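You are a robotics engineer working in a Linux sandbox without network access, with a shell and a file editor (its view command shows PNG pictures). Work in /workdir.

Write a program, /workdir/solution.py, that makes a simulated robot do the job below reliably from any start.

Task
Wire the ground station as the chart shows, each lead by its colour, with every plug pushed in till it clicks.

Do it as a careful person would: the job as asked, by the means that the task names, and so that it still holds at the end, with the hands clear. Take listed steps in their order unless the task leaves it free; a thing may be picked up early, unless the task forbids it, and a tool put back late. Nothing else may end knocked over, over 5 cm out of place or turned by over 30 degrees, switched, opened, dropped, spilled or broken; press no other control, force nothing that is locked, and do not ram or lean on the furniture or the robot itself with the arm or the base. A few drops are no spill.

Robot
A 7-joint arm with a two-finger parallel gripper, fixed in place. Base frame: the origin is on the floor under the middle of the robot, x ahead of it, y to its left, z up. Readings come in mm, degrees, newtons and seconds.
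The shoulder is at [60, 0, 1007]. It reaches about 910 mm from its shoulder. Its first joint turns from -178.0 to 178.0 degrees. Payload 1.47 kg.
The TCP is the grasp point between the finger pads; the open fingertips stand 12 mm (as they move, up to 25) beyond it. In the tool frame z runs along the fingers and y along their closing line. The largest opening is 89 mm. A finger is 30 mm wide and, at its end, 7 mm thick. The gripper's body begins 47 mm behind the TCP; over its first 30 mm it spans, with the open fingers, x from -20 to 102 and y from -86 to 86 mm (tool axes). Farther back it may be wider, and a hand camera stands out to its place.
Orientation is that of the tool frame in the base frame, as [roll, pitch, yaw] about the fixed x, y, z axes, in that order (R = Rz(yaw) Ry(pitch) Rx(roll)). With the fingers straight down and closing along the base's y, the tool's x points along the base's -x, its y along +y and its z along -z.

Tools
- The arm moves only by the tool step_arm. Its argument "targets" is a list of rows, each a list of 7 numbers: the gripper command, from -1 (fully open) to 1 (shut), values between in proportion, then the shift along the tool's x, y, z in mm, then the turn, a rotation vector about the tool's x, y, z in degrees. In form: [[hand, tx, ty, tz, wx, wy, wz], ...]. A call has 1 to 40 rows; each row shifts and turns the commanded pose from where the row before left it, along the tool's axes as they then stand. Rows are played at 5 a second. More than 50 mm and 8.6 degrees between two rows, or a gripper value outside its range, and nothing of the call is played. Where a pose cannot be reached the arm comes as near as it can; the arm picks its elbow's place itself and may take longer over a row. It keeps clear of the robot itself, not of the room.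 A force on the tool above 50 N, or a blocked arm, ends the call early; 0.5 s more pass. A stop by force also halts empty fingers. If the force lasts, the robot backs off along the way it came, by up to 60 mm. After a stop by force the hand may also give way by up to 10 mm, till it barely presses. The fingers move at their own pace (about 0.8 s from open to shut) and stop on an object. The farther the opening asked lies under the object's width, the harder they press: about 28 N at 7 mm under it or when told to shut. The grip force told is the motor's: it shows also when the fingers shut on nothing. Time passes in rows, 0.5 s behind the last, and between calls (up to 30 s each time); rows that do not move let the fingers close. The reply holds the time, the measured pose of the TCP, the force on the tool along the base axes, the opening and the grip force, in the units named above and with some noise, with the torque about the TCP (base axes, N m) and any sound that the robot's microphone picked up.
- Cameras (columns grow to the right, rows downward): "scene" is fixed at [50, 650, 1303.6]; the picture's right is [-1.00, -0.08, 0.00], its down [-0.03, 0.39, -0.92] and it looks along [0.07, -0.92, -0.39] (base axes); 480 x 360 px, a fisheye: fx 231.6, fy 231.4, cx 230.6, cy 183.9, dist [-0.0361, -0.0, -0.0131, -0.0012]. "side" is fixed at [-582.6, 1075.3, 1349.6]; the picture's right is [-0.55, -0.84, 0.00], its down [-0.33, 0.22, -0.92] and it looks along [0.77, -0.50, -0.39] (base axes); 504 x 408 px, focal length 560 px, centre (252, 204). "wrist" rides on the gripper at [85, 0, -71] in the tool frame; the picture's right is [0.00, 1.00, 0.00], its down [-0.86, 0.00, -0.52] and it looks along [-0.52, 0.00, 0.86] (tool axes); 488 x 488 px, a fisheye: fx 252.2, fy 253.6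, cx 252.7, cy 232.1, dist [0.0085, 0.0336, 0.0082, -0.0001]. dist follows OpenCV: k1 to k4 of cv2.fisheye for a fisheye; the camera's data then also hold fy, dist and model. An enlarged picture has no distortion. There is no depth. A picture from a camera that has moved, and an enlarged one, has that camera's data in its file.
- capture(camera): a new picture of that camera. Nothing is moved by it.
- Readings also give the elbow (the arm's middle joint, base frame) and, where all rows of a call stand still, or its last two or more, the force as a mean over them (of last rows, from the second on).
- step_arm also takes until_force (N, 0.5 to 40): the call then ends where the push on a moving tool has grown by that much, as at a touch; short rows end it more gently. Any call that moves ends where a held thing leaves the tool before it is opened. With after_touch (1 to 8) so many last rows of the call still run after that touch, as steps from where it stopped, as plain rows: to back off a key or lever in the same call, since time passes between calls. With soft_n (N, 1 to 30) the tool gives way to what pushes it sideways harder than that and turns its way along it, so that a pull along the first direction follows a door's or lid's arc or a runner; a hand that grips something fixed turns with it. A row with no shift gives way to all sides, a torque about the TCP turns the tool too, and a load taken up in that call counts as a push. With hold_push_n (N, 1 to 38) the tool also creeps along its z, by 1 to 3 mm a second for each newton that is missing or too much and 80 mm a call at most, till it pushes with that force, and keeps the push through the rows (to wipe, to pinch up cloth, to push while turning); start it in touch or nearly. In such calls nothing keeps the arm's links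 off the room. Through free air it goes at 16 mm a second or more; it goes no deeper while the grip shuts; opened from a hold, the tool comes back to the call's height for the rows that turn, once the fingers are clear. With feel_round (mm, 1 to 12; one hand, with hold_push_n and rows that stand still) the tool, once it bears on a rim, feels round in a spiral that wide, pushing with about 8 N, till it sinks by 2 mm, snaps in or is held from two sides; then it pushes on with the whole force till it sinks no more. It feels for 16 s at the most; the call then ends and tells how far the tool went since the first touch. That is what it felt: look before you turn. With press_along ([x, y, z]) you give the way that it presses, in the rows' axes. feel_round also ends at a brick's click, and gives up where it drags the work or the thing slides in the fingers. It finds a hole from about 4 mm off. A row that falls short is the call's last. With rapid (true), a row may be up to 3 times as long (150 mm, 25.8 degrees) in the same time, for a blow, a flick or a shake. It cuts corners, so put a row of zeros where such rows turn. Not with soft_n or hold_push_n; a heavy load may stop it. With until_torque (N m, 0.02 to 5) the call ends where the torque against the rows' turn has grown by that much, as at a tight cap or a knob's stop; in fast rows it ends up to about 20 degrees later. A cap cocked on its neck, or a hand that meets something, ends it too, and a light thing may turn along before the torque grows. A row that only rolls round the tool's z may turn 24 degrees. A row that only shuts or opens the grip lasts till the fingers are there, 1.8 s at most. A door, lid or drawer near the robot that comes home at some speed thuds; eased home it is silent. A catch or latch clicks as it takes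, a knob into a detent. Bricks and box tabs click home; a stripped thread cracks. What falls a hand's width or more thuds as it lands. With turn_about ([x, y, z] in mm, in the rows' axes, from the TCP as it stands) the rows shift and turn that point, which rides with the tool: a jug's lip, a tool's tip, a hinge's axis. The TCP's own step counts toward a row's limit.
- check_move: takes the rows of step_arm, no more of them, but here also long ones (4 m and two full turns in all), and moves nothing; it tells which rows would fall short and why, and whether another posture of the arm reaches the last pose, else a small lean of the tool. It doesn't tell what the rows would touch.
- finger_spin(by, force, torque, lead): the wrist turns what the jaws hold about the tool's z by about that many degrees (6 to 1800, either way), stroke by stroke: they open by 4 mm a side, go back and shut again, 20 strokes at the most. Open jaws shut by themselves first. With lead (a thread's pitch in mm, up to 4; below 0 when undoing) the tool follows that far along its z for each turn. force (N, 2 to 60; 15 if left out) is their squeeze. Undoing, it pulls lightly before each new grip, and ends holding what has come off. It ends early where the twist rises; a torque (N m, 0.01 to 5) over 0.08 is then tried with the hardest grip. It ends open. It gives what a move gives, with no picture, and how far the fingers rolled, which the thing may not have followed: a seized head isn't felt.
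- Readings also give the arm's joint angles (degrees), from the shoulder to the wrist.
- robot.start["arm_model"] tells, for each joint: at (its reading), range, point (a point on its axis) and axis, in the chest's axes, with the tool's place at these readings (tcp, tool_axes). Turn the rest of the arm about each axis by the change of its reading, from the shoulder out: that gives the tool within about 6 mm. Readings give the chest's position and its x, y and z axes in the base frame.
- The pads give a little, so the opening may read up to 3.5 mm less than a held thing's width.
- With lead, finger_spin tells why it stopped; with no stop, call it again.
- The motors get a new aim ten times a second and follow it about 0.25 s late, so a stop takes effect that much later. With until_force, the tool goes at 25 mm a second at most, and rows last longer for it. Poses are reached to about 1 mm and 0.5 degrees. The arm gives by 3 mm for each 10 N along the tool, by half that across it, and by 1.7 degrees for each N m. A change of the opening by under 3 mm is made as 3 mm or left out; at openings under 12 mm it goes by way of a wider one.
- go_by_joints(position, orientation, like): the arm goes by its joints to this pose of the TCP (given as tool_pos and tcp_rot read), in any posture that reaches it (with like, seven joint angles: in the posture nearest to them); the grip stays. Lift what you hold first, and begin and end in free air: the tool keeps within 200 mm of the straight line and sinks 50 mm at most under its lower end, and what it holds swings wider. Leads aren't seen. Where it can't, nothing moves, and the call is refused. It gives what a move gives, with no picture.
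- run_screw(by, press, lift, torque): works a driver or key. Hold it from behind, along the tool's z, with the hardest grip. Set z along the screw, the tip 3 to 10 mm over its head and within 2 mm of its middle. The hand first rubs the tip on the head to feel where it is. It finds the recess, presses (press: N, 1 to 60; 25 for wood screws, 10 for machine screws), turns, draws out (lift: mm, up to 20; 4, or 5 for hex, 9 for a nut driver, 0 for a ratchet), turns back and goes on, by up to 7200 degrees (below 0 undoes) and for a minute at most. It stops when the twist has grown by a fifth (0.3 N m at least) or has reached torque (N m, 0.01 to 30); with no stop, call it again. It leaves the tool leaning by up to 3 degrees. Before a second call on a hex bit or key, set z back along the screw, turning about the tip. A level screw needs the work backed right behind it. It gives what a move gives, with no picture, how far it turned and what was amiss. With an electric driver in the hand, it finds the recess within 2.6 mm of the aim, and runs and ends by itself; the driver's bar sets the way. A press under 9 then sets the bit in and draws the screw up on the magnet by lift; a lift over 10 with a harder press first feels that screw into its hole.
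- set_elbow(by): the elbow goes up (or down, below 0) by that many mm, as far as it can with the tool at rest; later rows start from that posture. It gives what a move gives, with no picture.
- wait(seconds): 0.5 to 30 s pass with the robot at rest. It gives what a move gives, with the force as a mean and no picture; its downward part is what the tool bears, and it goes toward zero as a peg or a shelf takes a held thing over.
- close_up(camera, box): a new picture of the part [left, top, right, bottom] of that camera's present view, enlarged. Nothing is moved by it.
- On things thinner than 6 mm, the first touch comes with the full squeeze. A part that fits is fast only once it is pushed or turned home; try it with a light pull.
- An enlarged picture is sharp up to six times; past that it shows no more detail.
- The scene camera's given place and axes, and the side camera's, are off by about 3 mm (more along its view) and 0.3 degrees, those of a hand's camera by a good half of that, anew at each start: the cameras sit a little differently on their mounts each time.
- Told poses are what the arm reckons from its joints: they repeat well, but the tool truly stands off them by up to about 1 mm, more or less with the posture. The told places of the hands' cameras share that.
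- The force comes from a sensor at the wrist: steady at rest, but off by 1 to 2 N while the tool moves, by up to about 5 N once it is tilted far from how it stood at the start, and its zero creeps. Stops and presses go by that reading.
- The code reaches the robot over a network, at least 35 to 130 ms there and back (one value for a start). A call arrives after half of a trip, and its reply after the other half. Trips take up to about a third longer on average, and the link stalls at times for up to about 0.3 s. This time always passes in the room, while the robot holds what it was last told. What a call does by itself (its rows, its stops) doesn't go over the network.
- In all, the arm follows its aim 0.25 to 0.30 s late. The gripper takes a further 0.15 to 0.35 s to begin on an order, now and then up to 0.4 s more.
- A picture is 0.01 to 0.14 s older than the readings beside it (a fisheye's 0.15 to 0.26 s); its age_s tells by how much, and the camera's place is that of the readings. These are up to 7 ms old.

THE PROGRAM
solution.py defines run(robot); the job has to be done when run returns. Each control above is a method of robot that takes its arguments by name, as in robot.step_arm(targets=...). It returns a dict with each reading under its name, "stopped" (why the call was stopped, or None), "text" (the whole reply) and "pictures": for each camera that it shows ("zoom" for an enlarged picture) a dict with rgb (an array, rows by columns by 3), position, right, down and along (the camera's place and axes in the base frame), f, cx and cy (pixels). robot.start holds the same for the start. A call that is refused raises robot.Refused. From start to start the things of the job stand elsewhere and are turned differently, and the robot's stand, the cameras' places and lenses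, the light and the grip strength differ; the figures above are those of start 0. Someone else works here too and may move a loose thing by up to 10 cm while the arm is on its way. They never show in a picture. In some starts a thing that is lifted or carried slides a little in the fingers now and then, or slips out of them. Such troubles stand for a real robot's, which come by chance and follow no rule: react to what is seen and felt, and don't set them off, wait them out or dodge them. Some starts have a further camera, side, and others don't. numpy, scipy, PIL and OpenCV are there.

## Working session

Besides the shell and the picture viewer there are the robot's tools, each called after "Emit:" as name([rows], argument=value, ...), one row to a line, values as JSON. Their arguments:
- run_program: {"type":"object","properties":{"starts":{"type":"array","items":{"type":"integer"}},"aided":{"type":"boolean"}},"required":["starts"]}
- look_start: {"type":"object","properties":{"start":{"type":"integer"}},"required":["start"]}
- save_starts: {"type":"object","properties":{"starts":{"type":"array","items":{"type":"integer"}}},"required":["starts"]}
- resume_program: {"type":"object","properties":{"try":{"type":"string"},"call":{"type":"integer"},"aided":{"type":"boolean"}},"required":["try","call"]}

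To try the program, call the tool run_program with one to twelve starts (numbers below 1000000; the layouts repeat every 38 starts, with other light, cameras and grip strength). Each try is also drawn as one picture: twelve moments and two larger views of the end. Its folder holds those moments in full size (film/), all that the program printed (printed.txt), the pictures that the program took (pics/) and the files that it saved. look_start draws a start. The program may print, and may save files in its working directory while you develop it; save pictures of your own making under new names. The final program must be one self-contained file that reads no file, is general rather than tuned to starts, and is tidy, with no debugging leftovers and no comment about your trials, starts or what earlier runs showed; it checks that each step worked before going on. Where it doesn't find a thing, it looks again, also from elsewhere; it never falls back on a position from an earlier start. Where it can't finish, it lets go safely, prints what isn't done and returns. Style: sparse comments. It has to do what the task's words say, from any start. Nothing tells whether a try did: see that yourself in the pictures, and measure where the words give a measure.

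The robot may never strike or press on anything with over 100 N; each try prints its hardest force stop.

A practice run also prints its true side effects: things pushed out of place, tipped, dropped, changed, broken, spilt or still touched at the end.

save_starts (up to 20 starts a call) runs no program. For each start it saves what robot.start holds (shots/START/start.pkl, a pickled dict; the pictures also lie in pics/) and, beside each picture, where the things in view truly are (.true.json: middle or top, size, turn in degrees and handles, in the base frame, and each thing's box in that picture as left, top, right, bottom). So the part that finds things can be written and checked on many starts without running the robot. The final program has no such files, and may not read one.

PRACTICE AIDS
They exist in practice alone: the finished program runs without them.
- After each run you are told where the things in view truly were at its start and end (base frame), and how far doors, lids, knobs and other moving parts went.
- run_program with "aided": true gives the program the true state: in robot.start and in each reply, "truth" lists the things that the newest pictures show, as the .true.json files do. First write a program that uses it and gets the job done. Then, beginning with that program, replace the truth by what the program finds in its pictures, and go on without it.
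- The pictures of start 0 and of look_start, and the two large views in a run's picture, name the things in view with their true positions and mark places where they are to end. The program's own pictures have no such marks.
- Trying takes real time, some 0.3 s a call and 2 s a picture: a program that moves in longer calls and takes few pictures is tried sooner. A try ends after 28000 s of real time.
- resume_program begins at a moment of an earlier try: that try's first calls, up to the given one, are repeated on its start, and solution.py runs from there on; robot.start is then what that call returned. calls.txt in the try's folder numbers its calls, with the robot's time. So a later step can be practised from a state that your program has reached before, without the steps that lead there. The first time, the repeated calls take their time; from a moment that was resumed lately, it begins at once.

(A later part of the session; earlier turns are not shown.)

Emit:
run_program(starts=[168,170,171])

```text
start 168: the program ran to its end; ended at 1472 s after 753 calls; force stops 0; side effects: none; picture: runs/019_start168/film.png
truly, at the start (base frame, mm): red lead middle [134.0, 444.0, 754.0]; red plug middle [34.0, 515.0, 756.0], turned 53.0 degrees; red plug middle [230.0, 368.0, 756.0], turned -127.0 degrees; yellow lead middle [234.0, 435.0, 753.0]; yellow plug middle [90.0, 601.0, 756.0], turned 42.0 degrees; yellow plug middle [383.0, 274.0, 756.0], turned -138.0 degrees; green lead middle [558.0, 112.0, 754.0]; green plug middle [488.0, 214.0, 756.0], turned 31.0 degrees; green plug middle [647.0, 27.0, 756.0], turned -130.0 degrees; blue lead middle [477.0, 145.0, 753.0]; blue plug middle [309.0, 306.0, 756.0], turned 46.0 degrees;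 blue plug middle [641.0, -20.0, 756.0], turned -135.0 degrees
truly, at the end (base frame, mm): red lead middle [248.0, 365.0, 785.0]; red plug middle [260.0, 443.0, 790.0], turned -42.0 degrees; red plug middle [326.0, 385.0, 790.0], turned -40.0 degrees; yellow lead middle [265.0, 319.0, 769.0]; yellow plug middle [221.0, 478.0, 790.0], turned -41.0 degrees; yellow plug middle [428.0, 297.0, 790.0], turned -42.0 degrees; green lead middle [462.0, 180.0, 786.0]; green plug middle [469.0, 264.0, 790.0], turned -41.0 degrees; green plug middle [543.0, 198.0, 791.0], turned -41.0 degrees; blue lead middle [424.0, 179.0, 769.0]; blue plug middle [365.0, 350.0, 790.0], turned -39.0 degrees; blue plug middle [601.0, 144.0, 789.0], turned -43.0 degrees; ground station middle [523.0, 419.0, 848.0], turned -41.0 degrees; top plate middle [857.0, -112.0, 767.0], turned -49.0 degrees
truly, parts that move: yellow mailer right inner wall turns from 90 (shut) to 0 (open) degrees: -0 at the start, -0 to -0 on the way, -0 at the end; yellow mailer right wall top turns from 90 (shut) to 0 (open) degrees: -0 at the start, -0 to -0 on the way, -0 at the end; yellow mailer right outer wall turns from 90 (shut) to 0 (open) degrees: -0 at the start, -0 to -0 on the way, -0 at the end; yellow mailer right front ear turns from 90 (shut) to 0 (open) degrees: -0 at the start, -0 to -0 on the way, -0 at the end; yellow mailer right back ear turns from 90 (shut) to 0 (open) degrees: 0 at the start, 0 to 0 on the way, 0 at the end
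drill drop
the station has moved
drill drop
the station has moved
drill drop
the station has moved
the green plug did not click into socket 7
All eight plugs have clicked home.

start 170: the program ran to its end; ended at 2331 s after 1224 calls; force stops 0; side effects: none; picture: runs/019_start170/film.png
truly, at the start (base frame, mm): red lead middle [153.0, 429.0, 754.0]; red plug middle [104.0, 541.0, 756.0], turned 24.0 degrees; red plug middle [188.0, 312.0, 756.0], turned -165.0 degrees; yellow lead middle [314.0, 245.0, 754.0]; yellow plug middle [176.0, 408.0, 756.0], turned -154.0 degrees; yellow plug middle [503.0, 145.0, 756.0], turned 75.0 degrees; green lead middle [638.0, -28.0, 754.0]; green plug middle [542.0, 51.0, 756.0], turned 52.0 degrees; green plug middle [738.0, -103.0, 756.0], turned -128.0 degrees; blue lead middle [553.0, -13.0, 753.0]; blue plug middle [371.0, 130.0, 756.0], turned 57.0 degrees; blue plug middle [722.0, -172.0, 756.0], turned -133.0 degrees; ground station middle [595.0, 275.0, 848.0], turned -48.0 degrees
truly, at the end (base frame, mm): red lead middle [307.0, 253.0, 782.0]; red plug middle [328.0, 329.0, 789.0], turned -50.0 degrees; red plug middle [386.0, 262.0, 789.0], turned -47.0 degrees; yellow lead middle [321.0, 200.0, 771.0]; yellow plug middle [296.0, 369.0, 790.0], turned 132.0 degrees; yellow plug middle [476.0, 162.0, 790.0], turned 130.0 degrees; green lead middle [490.0, 50.0, 787.0]; green plug middle [511.0, 124.0, 790.0], turned -49.0 degrees; green plug middle [576.0, 49.0, 790.0], turned -49.0 degrees; blue lead middle [455.0, 46.0, 777.0]; blue plug middle [420.0, 223.0, 789.0], turned -47.0 degrees; blue plug middle [627.0, -12.0, 789.0], turned -50.0 degrees; ground station middle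 [586.0, 270.0, 848.0], turned -49.0 degrees
truly, parts that move: yellow mailer right inner wall turns from 90 (shut) to 0 (open) degrees: -0 at the start, -0 to -0 on the way, -0 at the end
drill drop
the station has moved
drill drop
the fingers shut on 0 mm instead of the green lead
the station has moved
the station has moved
drill drop
the station has moved
the station has moved
the red plug did not click into socket 3
the arm stopped on its way (stopped in row 4: the held thing left the tool; the commanded pose is now the measured one)
the arm stopped on its way (stopped in row 5: the held thing left the tool; the commanded pose is now the measured one)
the arm stopped on its way (stopped in row 2: the force on the tool changed by as much as was asked; the commanded pose now lies on the row's line, as far along as the tool got)
the arm stopped on its way (stopped in row 2: the force on the tool changed by as much as was asked; the commanded pose now lies on the row's line, as far along as the tool got)
the fingers shut on 0 mm instead of the green lead
the fingers shut on 0 mm instead of the green lead
the station has moved
the fingers shut on 16 mm instead of the green lead
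the arm stopped on its way (stopped in row 3: the held thing left the tool; the commanded pose is now the measured one)
the station was not found
the station was not found
the arm stopped on its way (stopped in row 2: the force on the tool changed by as much as was asked; the commanded pose now lies on the row's line, as far along as the tool got)
the arm stopped on its way (stopped in row 3: the force on the tool changed by as much as was asked; the commanded pose now lies on the row's line, as far along as the tool got)
giving up
Not done: no plug has clicked into sockets [1]

start 171: the program ran to its end; ended at 1323 s after 695 calls; force stops 0; side effects: none; picture: runs/019_start171/film.png
truly, at the start (base frame, mm): red lead middle [139.0, 470.0, 754.0]; red plug middle [48.0, 553.0, 756.0], turned 46.0 degrees; red plug middle [225.0, 384.0, 756.0], turned -134.0 degrees; yellow lead middle [297.0, 243.0, 753.0]; yellow plug middle [149.0, 406.0, 756.0], turned 43.0 degrees; yellow plug middle [449.0, 85.0, 756.0], turned -137.0 degrees; green lead middle [586.0, 34.0, 754.0]; green plug middle [487.0, 109.0, 756.0], turned 54.0 degrees; green plug middle [689.0, -37.0, 756.0], turned -126.0 degrees; blue lead middle [531.0, 49.0, 753.0]; blue plug middle [352.0, 198.0, 756.0], turned 50.0 degrees; blue plug middle [706.0, -104.0, 756.0], turned -130.0 degrees
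truly, at the end (base frame, mm): red lead middle [241.0, 298.0, 785.0]; red plug middle [254.0, 377.0, 790.0], turned -44.0 degrees; red plug middle [319.0, 316.0, 790.0], turned -42.0 degrees; yellow lead middle [256.0, 253.0, 769.0]; yellow plug middle [218.0, 413.0, 790.0], turned -42.0 degrees; yellow plug middle [418.0, 226.0, 790.0], turned -43.0 degrees; green lead middle [448.0, 108.0, 785.0]; green plug middle [458.0, 191.0, 790.0], turned -43.0 degrees; green plug middle [529.0, 123.0, 790.0], turned -43.0 degrees; blue lead middle [412.0, 110.0, 771.0]; blue plug middle [357.0, 281.0, 791.0], turned -43.0 degrees; blue plug middle [587.0, 68.0, 790.0], turned -44.0 degrees; ground station middle [517.0, 344.0, 848.0], turned -43.0 degrees; top plate middle [857.0, -182.0, 767.0], turned -49.0 degrees
truly, parts that move: yellow mailer right inner wall turns from 90 (shut) to 0 (open) degrees: -0 at the start, -0 to -0 on the way, -0 at the end; yellow mailer right wall top turns from 90 (shut) to 0 (open) degrees: -0 at the start, -0 to -0 on the way, -0 at the end
drill drop
the arm stopped on its way (stopped in row 4: the held thing left the tool; the commanded pose is now the measured one)
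the station has moved
drill drop
the arm stopped on its way (stopped in row 4: the held thing left the tool; the commanded pose is now the measured one)
drill drop
the arm stopped on its way (stopped in row 4: the held thing left the tool; the commanded pose is now the measured one)
All eight plugs have clicked home.
```

```bash
cd /workdir && python3 lg.py 019 | sed 's/ | /\n  /g' | cut -c1-220
```

```text
019_start168
  R2@44 (-193,-92) snap9
  R1@120 (-288,-114) drill drop1 !!drill drop
  R1@165 shiftR:cord>[-240.4,-124.9] (-220,-91 p-8 d16.0)
  R1@203 (-285,-108) snap9 drill frame
  G5@266 shiftB:plug>[-67.9,-83] (-102,-68)
  G5@312 shiftY:plug>[10.5,-84.8] (-30,-50 r-8 p-15 d-0.2)
  G5@356 shiftG:plug>[86.8,-89.6] (94,-40 r-22 d-0.4)
  G5@398 !!the station has moved
  G5@419 shiftY:plug>[-403.9,-86.6] (-387,-3)
  G5@463 (104,-100) snap11
  G6@537 (230,-89 d1.5) drill drop6 !!drill drop
  G6@582 shiftG:cord>[185.3,-134.4] (178,-95 d7.6)
  G6@620 (210,-144) snap17
  B3@689 (-50,-99 d1.5) drill half3
  B7@744 !!the station has moved
  B7@762 (310,-120) drill drop7 !!drill drop
  B7@805 shiftB:plug>[248.5,-89] (241,-39 r8 p-15 d-0.2)
  B7@845 (253,-93 r8 p-8 d1.6) snap6
  Y4@903 (14,-81) snap17
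  Y0@978 !!the station has moved
  Y0@999 (-337,-100) snap9
  B3@1074 shiftB:cord>[37.6,-181.8] (45,-142 d1.5)
  B3@1116 (-83,-86 r-8 p-8 d1.6) snap11 (160,-25) POP !!the green plug did not click into socket 7
  G6@1261 shiftG:cord>[106.2,-145.4] (125,-139 d1.9)
  G6@1300 shiftG:cord>[78.1,-146.9] (98,-147 d7.4)
  G6@1340 shiftG:cord>[163.4,-159.8] (126,-146 d2.0)
  G6@1377 (183,-154) felt[-0.3,-4.9,1.0] snap16 end 8 1472.2
019_start170
  R2@43 shiftY:cord>[-93.8,-71.6] (-54,-72 d1.5)
  R2@82 (-304,-138) felt[-0.3,-5.4,-0.8] snap14
  R1@189 (-299,-70 d1.5) drill drop1 !!drill drop
  R1@230 shiftR:cord>[-258.8,-128.4] (-252,-89 d6.4)
  R1@267 (-286,-133) snap10 drill frame
  G5@327 shiftG:plug>[77.5,-113.1] (120,-50 r-22 d-0.4)
  G5@368 !!the station has moved
  G5@388 (96,-124) snap15
  G6@465 (221,-78 r8 p-8 d1.3) drill drop6 !!drill drop
  G6@506 shiftG:cord>[161.9,-123.2] (158,-104 d10.6) !!the fingers shut on 0 mm instead of the green lead
  G6@536 shiftG:plug>[217.5,-118.6] (210,-82 p-8 d-0.4)
  G6@572 (217,-120) snap9
  B3@632 !!the station has moved
  B3@652 (-38,-124) drill half3
  B7@706 !!the station has moved
  B7@722 (305,-83) drill drop7 !!drill drop
  B7@763 shiftB:cord>[205.8,-173.2] (195,-114 d1.5)
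  B7@799 (284,-111) snap14
  Y4@865 !!the station has moved
  Y4@886 (7,-77) snap11
  Y0@952 !!the station has moved
  Y0@972 (-335,-88) felt[-0.0,-7.3,0.6] snap14 (-126,-24) POP !!the red plug did not click into socket 3
  R2@1112 (-93,-91 r8 p-8 d1.6) felt[0.2,-1.0,0.6]
  B3@1192 shiftB:cord>[2.8,-179.8] (13,-121 d1.5)
  B3@1231 shiftB:cord>[-24.9,-143.9] (-40,-157 d1.5)
  B3@1268 (-67,-93 r-8 p-8 d1.6) felt[-0.3,-5.5,1.8] !!SLIP (-74,-24) snap15 (160,-25) felt[0.9,-3.7,-0.8] !!SLIP
  G6@1492 shiftG:cord>[164.3,-110.5] (157,-73 p-15 d16.0) POP !!the arm stopped on its way (stopped in row 2: the force on the
  G6@1530 shiftG:cord>[144.9,-117] (141,-98 p-8 d16.0) !!the fingers shut on 0 mm instead of the green lead
  G6@1565 shiftG:cord>[44.7,-106.5] (65,-106 d16.0)
  G6@1607 shiftG:cord>[128.8,-136.4] (141,-132 r-15 p-15 d-0.6)
  G6@1647 shiftG:cord>[109.9,-131.4] (129,-138 d2.8) !!the fingers shut on 0 mm instead of the green lead
  G6@1682 shiftG:cord>[34.2,-101.6] (53,-108 d16.0)
  G6@1723 shiftG:cord>[146,-107.3] (126,-142 d5.6)
  G6@1761 !!the station has moved
  G6@1811 (196,-68 r8 p-8 d1.6) !!the fingers shut on 16 mm instead of the green lead
  G6@1844 (196,-69 r8 p-8 d1.6) snap9 (-266,-39) felt[0.4,-20.4,1.2] !!SLIP
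  Y0@1961 !!the station was not found
  Y0@2091 !!the station was not found
  Y0@2217 shiftY:cord>[-284.7,-111] (-254,-62 p-8 d-0.6) !!the arm stopped on its way (stopped in row 2: the force on the
  Y0@2260 shiftY:cord>[-131.1,-149.1] (-128,-129 d1.5)
  Y0@2303 shiftY:cord>[-129.4,-177.1] (-149,-142 d1.5) !!the arm stopped on its way (stopped in row 3: the force on the end 7 2331.2
019_start171
  R2@44 shiftY:cord>[-294.9,-117.6] (-187,-78 d1.5)
  R2@87 shiftR:plug>[-101,-81.3] (-244,-39 r22 d-0.4)
  R2@136 (-99,-80) felt[2.2,-5.1,2.0] snap15
  R1@224 (-289,-103 d1.5) drill drop1 !!drill drop
  R1@267 (-281,-68) snap7 drill frame
  G5@325 shiftG:plug>[475.4,-120.4] (360,-25) !!SLIP
  G5@356 shiftG:plug>[476.9,-122.7] (361,-28)
  G5@400 shiftG:plug>[142.1,-115.6] (285,-66 d1.5)
  G5@444 !!the station has moved
  G5@498 (164,-123) snap9
  G6@573 (213,-140) drill drop6 !!drill drop
  G6@618 shiftG:cord>[195.3,-126.3] (175,-92 d9.1)
  G6@657 (216,-132) !!SLIP
  G6@694 (206,-130) snap12
  B3@756 (-15,-80) drill half3
  B7@811 (304,-79) drill drop7 !!drill drop
  B7@851 shiftB:plug>[253.2,-91.4] (249,-37 r-15 d1.7)
  B7@898 (255,-94 r8 p-8 d1.6) snap8
  Y4@958 shiftY:plug>[6.6,-81.8] (10,-92 r-22 d-0.4)
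  Y4@1005 (8,-79) !!SLIP
  Y4@1048 (19,-75) snap9
  Y0@1114 (-338,-76) snap13
  B3@1196 shiftB:cord>[-12.6,-142.9] (-3,-160 d1.5)
  B3@1247 (-96,-97) snap11 end 8 1323.1
```

```bash
cd /workdir && cat sv.py; for s in 168 170 171; do echo == $s; grep -n -E '^(check|half|TROUBLE|NOTE|frame|rings|locate)' runs/019_start$s/log.txt | cut -c1-170; done
```

```text
# sv.py rundir tag first count [cols width]
import sys
from lib import *
VERBOSE[0]=0
def top(k,x0=-600,x1=600,y0=-260,y1=40):
    F=Frame(*k['F']);pts=at_height(grid(np.arange(x0,x1),np.arange(y0,y1)),755);acc=np.zeros(pts.shape);best=np.full(pts.shape[:2],1e9)
    for v in map(unpack,k['views']):
        eye=F.from_base(v.pos);seen=v.sees(F.to_base(pts));d=np.linalg.norm(pts-eye,axis=-1)
        m=seen&(d<best);acc[m]=v.sample(F.to_base(pts))[m]/v.white()*215;best[m]=d[m]
    im=np.uint8(np.clip(acc[::-1],0,255)).copy();cv2.putText(im,f"{k['t']:.0f}",(5,30),0,1,(0,0,0),2);return im
if __name__=='__main__':
    K=[k for d in sys.argv[1].split(',') for k in pickle.load(open(glob.glob(f'runs/{d}')[0]+'/kept.pkl','rb')) if k['tag']==sys.argv[2]]
    K=eval('K['+sys.argv[3]+']') if ':' in sys.argv[3] else [K[int(i)] for i in sys.argv[3].split(',')]
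    cols,w=(int(sys.argv[4]),int(sys.argv[5])) if len(sys.argv)>4 else (2,720) if sys.argv[2]=='survey' else (6,220)
    ims=[top(k) for k in K] if sys.argv[2]=='survey' else [unpack(v).rgb for k in K for v in k['views']]
    save('pics/sv.png',tile(ims,cols,w))
== 168
1:locate 0.55 [431.3, 306.0, 0.0] -39.5
2:rings [[0, 0.4], [1, 0.4], [2, 0.5], [3, 0.5], [4, 0.5], [4, 0.4], [5, 0.7], [6, 0.8], [7, 0.8], [4, 0.8], [5, 0.7], [6, 0.5], [7, 0.4], [0, 0.7], [1, 0.6], [2, 0.4], [
3:frame [431.9, 313.7, 0.4] -41.2 shoulder [-73.1, -481.0, 1006.6]
19:rings [[2, 0.0], [3, 0.0]] [-0.0, -0.2, 0.0, 0.0]
48:rings [[0, 0.1], [1, 0.1]] [-0.7, 0.2, -0.0, -0.0]
52:NOTE drill drop1
53:TROUBLE drill drop
82:rings [[0, 0.1], [1, 0.1]] [0.2, -0.1, -0.0, -0.1]
98:NOTE drill frame
152:rings [[4, 0.8], [5, 0.7]] [-6.1, 19.9, -0.0, -0.6]
153:TROUBLE the station has moved
179:rings [[4, 0.6], [5, 0.5]] [0.3, 0.2, -0.0, -0.5]
205:rings [[6, 0.0]] [-1.2, -1.9, -0.0, -0.0]
209:NOTE drill drop6
210:TROUBLE drill drop
233:rings [[6, 0.0]] [-0.0, 0.0, 0.0, 0.0]
258:rings [[3, 0.0]] [2.7, 3.7, 0.0, -0.0]
262:NOTE drill half3
263:half [0.1, -8.4, -0.0]
272:rings [[7, 0.0]] [-3.6, -5.1, -0.0, -0.0]
273:TROUBLE the station has moved
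281:rings [[7, 0.0]] [0.0, -0.1, -0.0, -0.0]
285:NOTE drill drop7
286:TROUBLE drill drop
305:rings [[7, 0.0]] [0.1, 0.1, 0.0, 0.0]
324:rings [[4, 0.0]] [2.7, 3.9, 0.0, 0.0]
346:rings [[0, 0.0]] [3.3, 4.6, 0.0, -0.0]
347:TROUBLE the station has moved
352:rings [[0, 0.0]] [0.1, 0.1, 0.0, -0.0]
366:check 0 [0.6, -1.6, -0.0, 0.1, 0.0] 0.1
367:check 1 [-0.4, -1.3, 0.0, -0.1, -0.1] 0.1
368:check 2 [0.6, -3.2, -0.0, -0.6, -0.0] 0.03
369:check 3 [-0.9, -17.8, 0.0, -0.1, 0.0] 0.53
381:rings [[3, 0.0]] [-2.5, -3.4, -0.0, 0.0]
396:check 0 [-0.1, 2.6, -0.0, -0.5, -0.0] 0.1
397:check 1 [-0.8, 3.5, 0.0, -0.2, -0.1] 0.1
398:check 2 [0.4, 1.0, -0.0, -0.6, -0.0] 0.03
399:check 3 [-0.4, -1.4, 0.0, 0.1, -0.0] 0.04
400:check 4 [-0.8, -3.9, 0.0, -1.3, 0.0] 0.13
401:check 5 [-0.4, -3.3, 0.0, -0.7, 0.0] 0.04
402:check 6 [-0.1, -5.8, 0.0, -2.0, -0.0] 0.09
417:TROUBLE the green plug did not click into socket 7
418:check 6 [3.5, -14.9, -0.0, -0.4, 0.0] 0.55
441:rings [[6, 0.0]] [-2.5, -3.7, -0.0, -0.0]
458:check 0 [-0.5, 6.7, -0.0, -0.6, -0.0] 0.1
459:check 1 [-1.2, 7.4, -0.0, -0.3, -0.0] 0.1
460:check 2 [-0.2, 5.6, -0.0, -0.6, -0.0] 0.03
461:check 3 [-0.4, 2.4, 0.0, 0.9, -0.0] 0.05
462:check 4 [-0.9, 1.0, 0.0, -1.4, 0.0] 0.13
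463:check 5 [-0.7, 0.9, -0.0, -0.5, 0.0] 0.04
464:check 6 [-0.4, -0.4, 0.0, -1.7, -0.0] 0.08
465:check 7 [-0.7, -4.1, 0.0, -2.1, 0.0] 0.05
== 170
1:locate 0.64 [494.0, 170.3, 0.0] -48.0
2:rings [[1, 0.4], [2, 0.4], [3, 0.4], [4, 0.4], [4, 0.3], [5, 0.2], [6, 0.6], [7, 0.7], [4, 0.2], [5, 0.0], [6, 0.2], [7, 0.2], [0, 0.1], [1, 0.1], [2, 0.1], [3, 0.1], [
3:frame [491.2, 182.1, 0.2] -48.25 shoulder [-151.2, -442.9, 1006.8]
37:rings [[1, 0.2], [2, 0.0], [3, 0.1]] [-0.8, 0.4, 0.0, 0.0]
75:rings [[0, 0.1], [1, 0.1]] [0.6, -0.5, 0.0, -0.1]
79:NOTE drill drop1
80:TROUBLE drill drop
111:rings [[0, 0.0], [1, 0.0]] [-0.2, -0.2, -0.0, -0.0]
127:NOTE drill frame
153:rings [[4, 0.9], [5, 0.7]] [-3.6, 20.5, -0.0, -0.6]
154:TROUBLE the station has moved
167:rings [[4, 0.7], [5, 0.6]] [0.2, 0.6, -0.0, -0.6]
195:rings [[6, 0.0]] [-1.6, -2.1, -0.0, -0.0]
199:NOTE drill drop6
200:TROUBLE drill drop
214:TROUBLE the fingers shut on 0 mm instead of the green lead
238:rings [[6, 0.0]] [-0.0, 0.2, 0.0, 0.0]
262:rings [[3, 0.0]] [3.1, 4.0, 0.0, -0.0]
263:TROUBLE the station has moved
273:rings [[3, 0.0]] [-0.0, -0.1, -0.0, 0.0]
277:NOTE drill half3
278:half [0.2, -8.3, -0.8]
287:rings [[7, 0.0]] [-4.1, -5.0, -0.0, -0.0]
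288:TROUBLE the station has moved
296:rings [[7, 0.0]] [-0.2, -0.3, -0.0, -0.0]
300:NOTE drill drop7
301:TROUBLE drill drop
320:rings [[7, 0.0]] [-0.0, 0.0, 0.0, -0.0]
344:rings [[4, 0.0]] [3.3, 4.2, 0.0, 0.0]
345:TROUBLE the station has moved
351:rings [[4, 0.0]] [0.0, -0.1, -0.0, -0.0]
371:rings [[0, 0.0]] [4.3, 3.6, 0.0, -0.0]
372:TROUBLE the station has moved
377:rings [[0, 0.0]] [-0.2, 0.0, -0.0, 0.0]
398:check 0 [0.7, -0.1, -0.0, -0.5, 0.0] 0.08
399:check 1 [0.1, -1.1, 0.0, -1.2, -0.0] 0.06
400:check 2 [-0.3, -5.5, 0.0, 0.1, 0.0] 0.03
416:TROUBLE the red plug did not click into socket 3
417:check 2 [0.0, 13.8, -0.0, 1.1, 0.0] 0.7
422:rings [[2, 0.0]] [-2.3, -1.4, -0.0, 0.0]
434:check 0 [0.8, 2.5, -0.0, -0.7, 0.0] 0.08
435:check 1 [0.7, 1.9, 0.0, -1.3, -0.1] 0.06
436:check 2 [-0.0, -1.6, 0.0, -0.3, 0.0] 0.04
437:check 3 [13.3, -8.7, 0.0, 24.2, 0.0] 0.28
458:rings [[3, 0.0]] [-0.7, -0.6, -0.0, 0.0]
479:TROUBLE the arm stopped on its way (stopped in row 4: the held thing left the tool; the commanded pose is now the measured one)
480:check 3 [-0.6, -4.5, -0.0, -1.9, 0.1] 0.06
490:check 0 [1.0, 3.6, -0.0, -0.8, 0.0] 0.08
491:check 1 [0.6, 2.6, 0.0, -1.4, -0.1] 0.07
492:check 2 [0.1, -1.1, 0.0, 0.7, -0.0] 0.04
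493:check 3 [-0.3, -2.2, -0.0, 0.1, 0.0] 0.04
494:check 4 [-0.8, -4.0, 0.0, -1.1, 0.0] 0.11
495:check 5 [0.1, -4.0, -0.0, -0.5, 0.0] 0.04
496:check 6 [0.2, -6.4, 0.0, -1.7, -0.0] 0.07
520:TROUBLE the arm stopped on its way (stopped in row 5: the held thing left the tool; the commanded pose is now the measured one)
521:check 6 [-7.7, -25.2, 0.0, -0.6, -0.0] 0.05
530:TROUBLE the arm stopped on its way (stopped in row 2: the force on the tool changed by as much as was asked; the commanded pose now lies on the row's line, as far alo
538:TROUBLE the fingers shut on 0 mm instead of the green lead
556:TROUBLE the fingers shut on 0 mm instead of the green lead
573:rings [] [0.0, -0.0, 0.0, -0.0]
574:rings [] [-0.0, -0.0, 0.0, -0.0]
575:locate 0.82 [475.9, 177.7, 0.0] -50.0
576:rings [[6, 0.0], [6, 0.0]] [0.2, 0.6, -0.2, 0.0]
577:frame [486.8, 187.3, -0.2] -52.5 shoulder [-111.3, -452.6, 1007.2]
578:TROUBLE the station has moved
583:rings [[6, 0.0]] [0.2, 0.2, 0.0, 0.0]
586:TROUBLE the fingers shut on 16 mm instead of the green lead
591:rings [[6, 0.0]] [-0.0, -0.1, -0.0, -0.0]
606:check 0 [2.1, -19.9, -0.0, 2.5, 0.0] 0.07
619:TROUBLE the arm stopped on its way (stopped in row 3: the held thing left the tool; the commanded pose is now the measured one)
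620:check 0 [5.1, -27.8, -0.0, 2.4, 0.0] 0.08
625:rings [] [0.0, 0.0, 0.0, 0.0]
626:rings [] [0.0, 0.0, 0.0, 0.0]
627:locate 0.82 [475.9, 171.7, 0.0] -48.5
628:rings [] [0.0, 0.0, 0.0, 0.0]
629:locate 0.81 [475.9, 171.7, 0.0] -48.5
630:rings [] [0.0, 0.0, 0.0, 0.0]
631:locate 0.82 [476.0, 170.3, 0.0] -49.0
632:rings [] [0.0, 0.0, 0.0, 0.0]
633:locate 0.8 [475.9, 171.7, 0.0] -48.5
634:rings [] [0.0, 0.0, 0.0, 0.0]
635:TROUBLE the station was not found
640:rings [] [0.0, 0.0, 0.0, 0.0]
641:rings [] [0.0, 0.0, 0.0, 0.0]
642:locate 0.81 [475.9, 171.7, 0.0] -48.5
643:rings [] [0.0, 0.0, 0.0, 0.0]
644:locate 0.82 [475.9, 171.7, 0.0] -48.5
645:rings [] [0.0, 0.0, 0.0, 0.0]
646:locate 0.83 [476.0, 170.3, 0.0] -49.0
647:rings [] [0.0, 0.0, 0.0, 0.0]
648:locate 0.8 [475.9, 171.7, 0.0] -48.5
649:rings [] [0.0, 0.0, 0.0, 0.0]
650:TROUBLE the station was not found
658:TROUBLE the arm stopped on its way (stopped in row 2: the force on the tool changed by as much as was asked; the commanded pose now lies on the row's line, as far alo
672:TROUBLE the arm stopped on its way (stopped in row 3: the force on the tool changed by as much as was asked; the commanded pose now lies on the row's line, as far alo
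== 171
1:locate 0.43 [426.3, 236.9, 0.0] -41.0
2:rings [[1, 0.2], [2, 0.2], [3, 0.0], [4, 0.2], [4, 0.1], [5, 0.1], [6, 0.2], [7, 0.2], [4, 0.1], [5, 0.1], [6, 0.2], [7, 0.4], [0, 0.2], [1, 0.2], [2, 0.2], [3, 0.2], [
3:frame [419.8, 242.3, 0.1] -42.85 shoulder [-99.0, -422.3, 1006.9]
53:rings [[2, 0.2], [3, 0.2]] [-1.9, -0.9, -0.0, 0.0]
89:rings [[0, 0.2], [1, 0.2]] [2.0, 0.6, 0.0, -0.1]
93:NOTE drill drop1
94:TROUBLE drill drop
109:rings [[0, 0.1], [1, 0.1]] [-0.7, -1.0, 0.0, -0.0]
125:NOTE drill frame
141:TROUBLE the arm stopped on its way (stopped in row 4: the held thing left the tool; the commanded pose is now the measured one)
181:rings [] [0.0, 0.0, 0.0, 0.0]
182:rings [] [0.0, 0.0, 0.0, 0.0]
183:locate 0.82 [419.0, 236.0, 0.0] -41.5
184:rings [[3, 0.3], [4, 0.7], [4, 0.1], [5, 0.2], [6, 0.4], [7, 0.1], [4, 0.3], [5, 0.2], [6, 0.2], [0, 0.4], [3, 0.1], [4, 0.2]] [-0.3, -0.9, 0.1, 0.2]
185:frame [419.7, 242.2, 0.1] -42.83 shoulder [-99.2, -422.2, 1006.9]
186:TROUBLE the station has moved
198:rings [[4, 0.0], [5, 0.0]] [0.3, 0.4, -0.0, -0.0]
225:rings [[6, 0.0]] [-0.1, -0.4, -0.0, -0.0]
229:NOTE drill drop6
230:TROUBLE drill drop
255:rings [[6, 0.0]] [-0.2, -0.1, -0.0, -0.0]
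259:TROUBLE the arm stopped on its way (stopped in row 4: the held thing left the tool; the commanded pose is now the measured one)
271:rings [[6, 0.0]] [-0.1, 0.0, 0.0, -0.0]
294:rings [[3, 0.0]] [0.1, 0.6, 0.0, -0.0]
298:NOTE drill half3
300:half [0.0, -9.5, -0.6]
308:rings [[7, 0.0]] [-0.2, -0.4, -0.0, -0.0]
312:NOTE drill drop7
313:TROUBLE drill drop
332:rings [[7, 0.0]] [0.1, -0.4, -0.0, -0.0]
360:rings [[4, 0.0]] [0.5, 0.6, 0.0, 0.0]
364:TROUBLE the arm stopped on its way (stopped in row 4: the held thing left the tool; the commanded pose is now the measured one)
370:rings [[4, 0.0]] [-0.0, 0.2, 0.0, 0.0]
388:rings [[0, 0.0]] [-0.7, -1.7, -0.0, 0.0]
405:check 0 [0.8, -0.4, -0.0, 0.2, 0.0] 0.07
406:check 1 [-0.4, -0.2, -0.0, 0.8, -0.0] 0.1
407:check 2 [-0.4, -0.4, -0.0, 0.4, 0.0] 0.04
408:check 3 [0.1, 23.8, -0.1, 1.0, 0.0] 0.72
413:rings [[3, 0.0]] [0.6, 1.6, 0.0, -0.0]
422:rings [[3, 0.0]] [0.0, -0.2, -0.0, 0.0]
438:check 0 [1.4, -1.8, -0.0, 0.4, 0.0] 0.08
439:check 1 [0.2, -1.5, -0.0, 0.8, -0.0] 0.1
440:check 2 [0.3, -1.8, -0.0, 0.5, 0.0] 0.04
441:check 3 [-0.5, -1.1, -0.0, -0.3, 0.0] 0.05
442:check 4 [-0.8, -2.9, 0.0, -0.2, 0.0] 0.11
443:check 5 [-0.6, -1.5, -0.0, 0.7, 0.0] 0.05
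444:check 6 [-0.4, -1.5, 0.0, -0.4, -0.0] 0.07
445:check 7 [-0.9, -1.6, -0.0, 0.1, 0.0] 0.06
```

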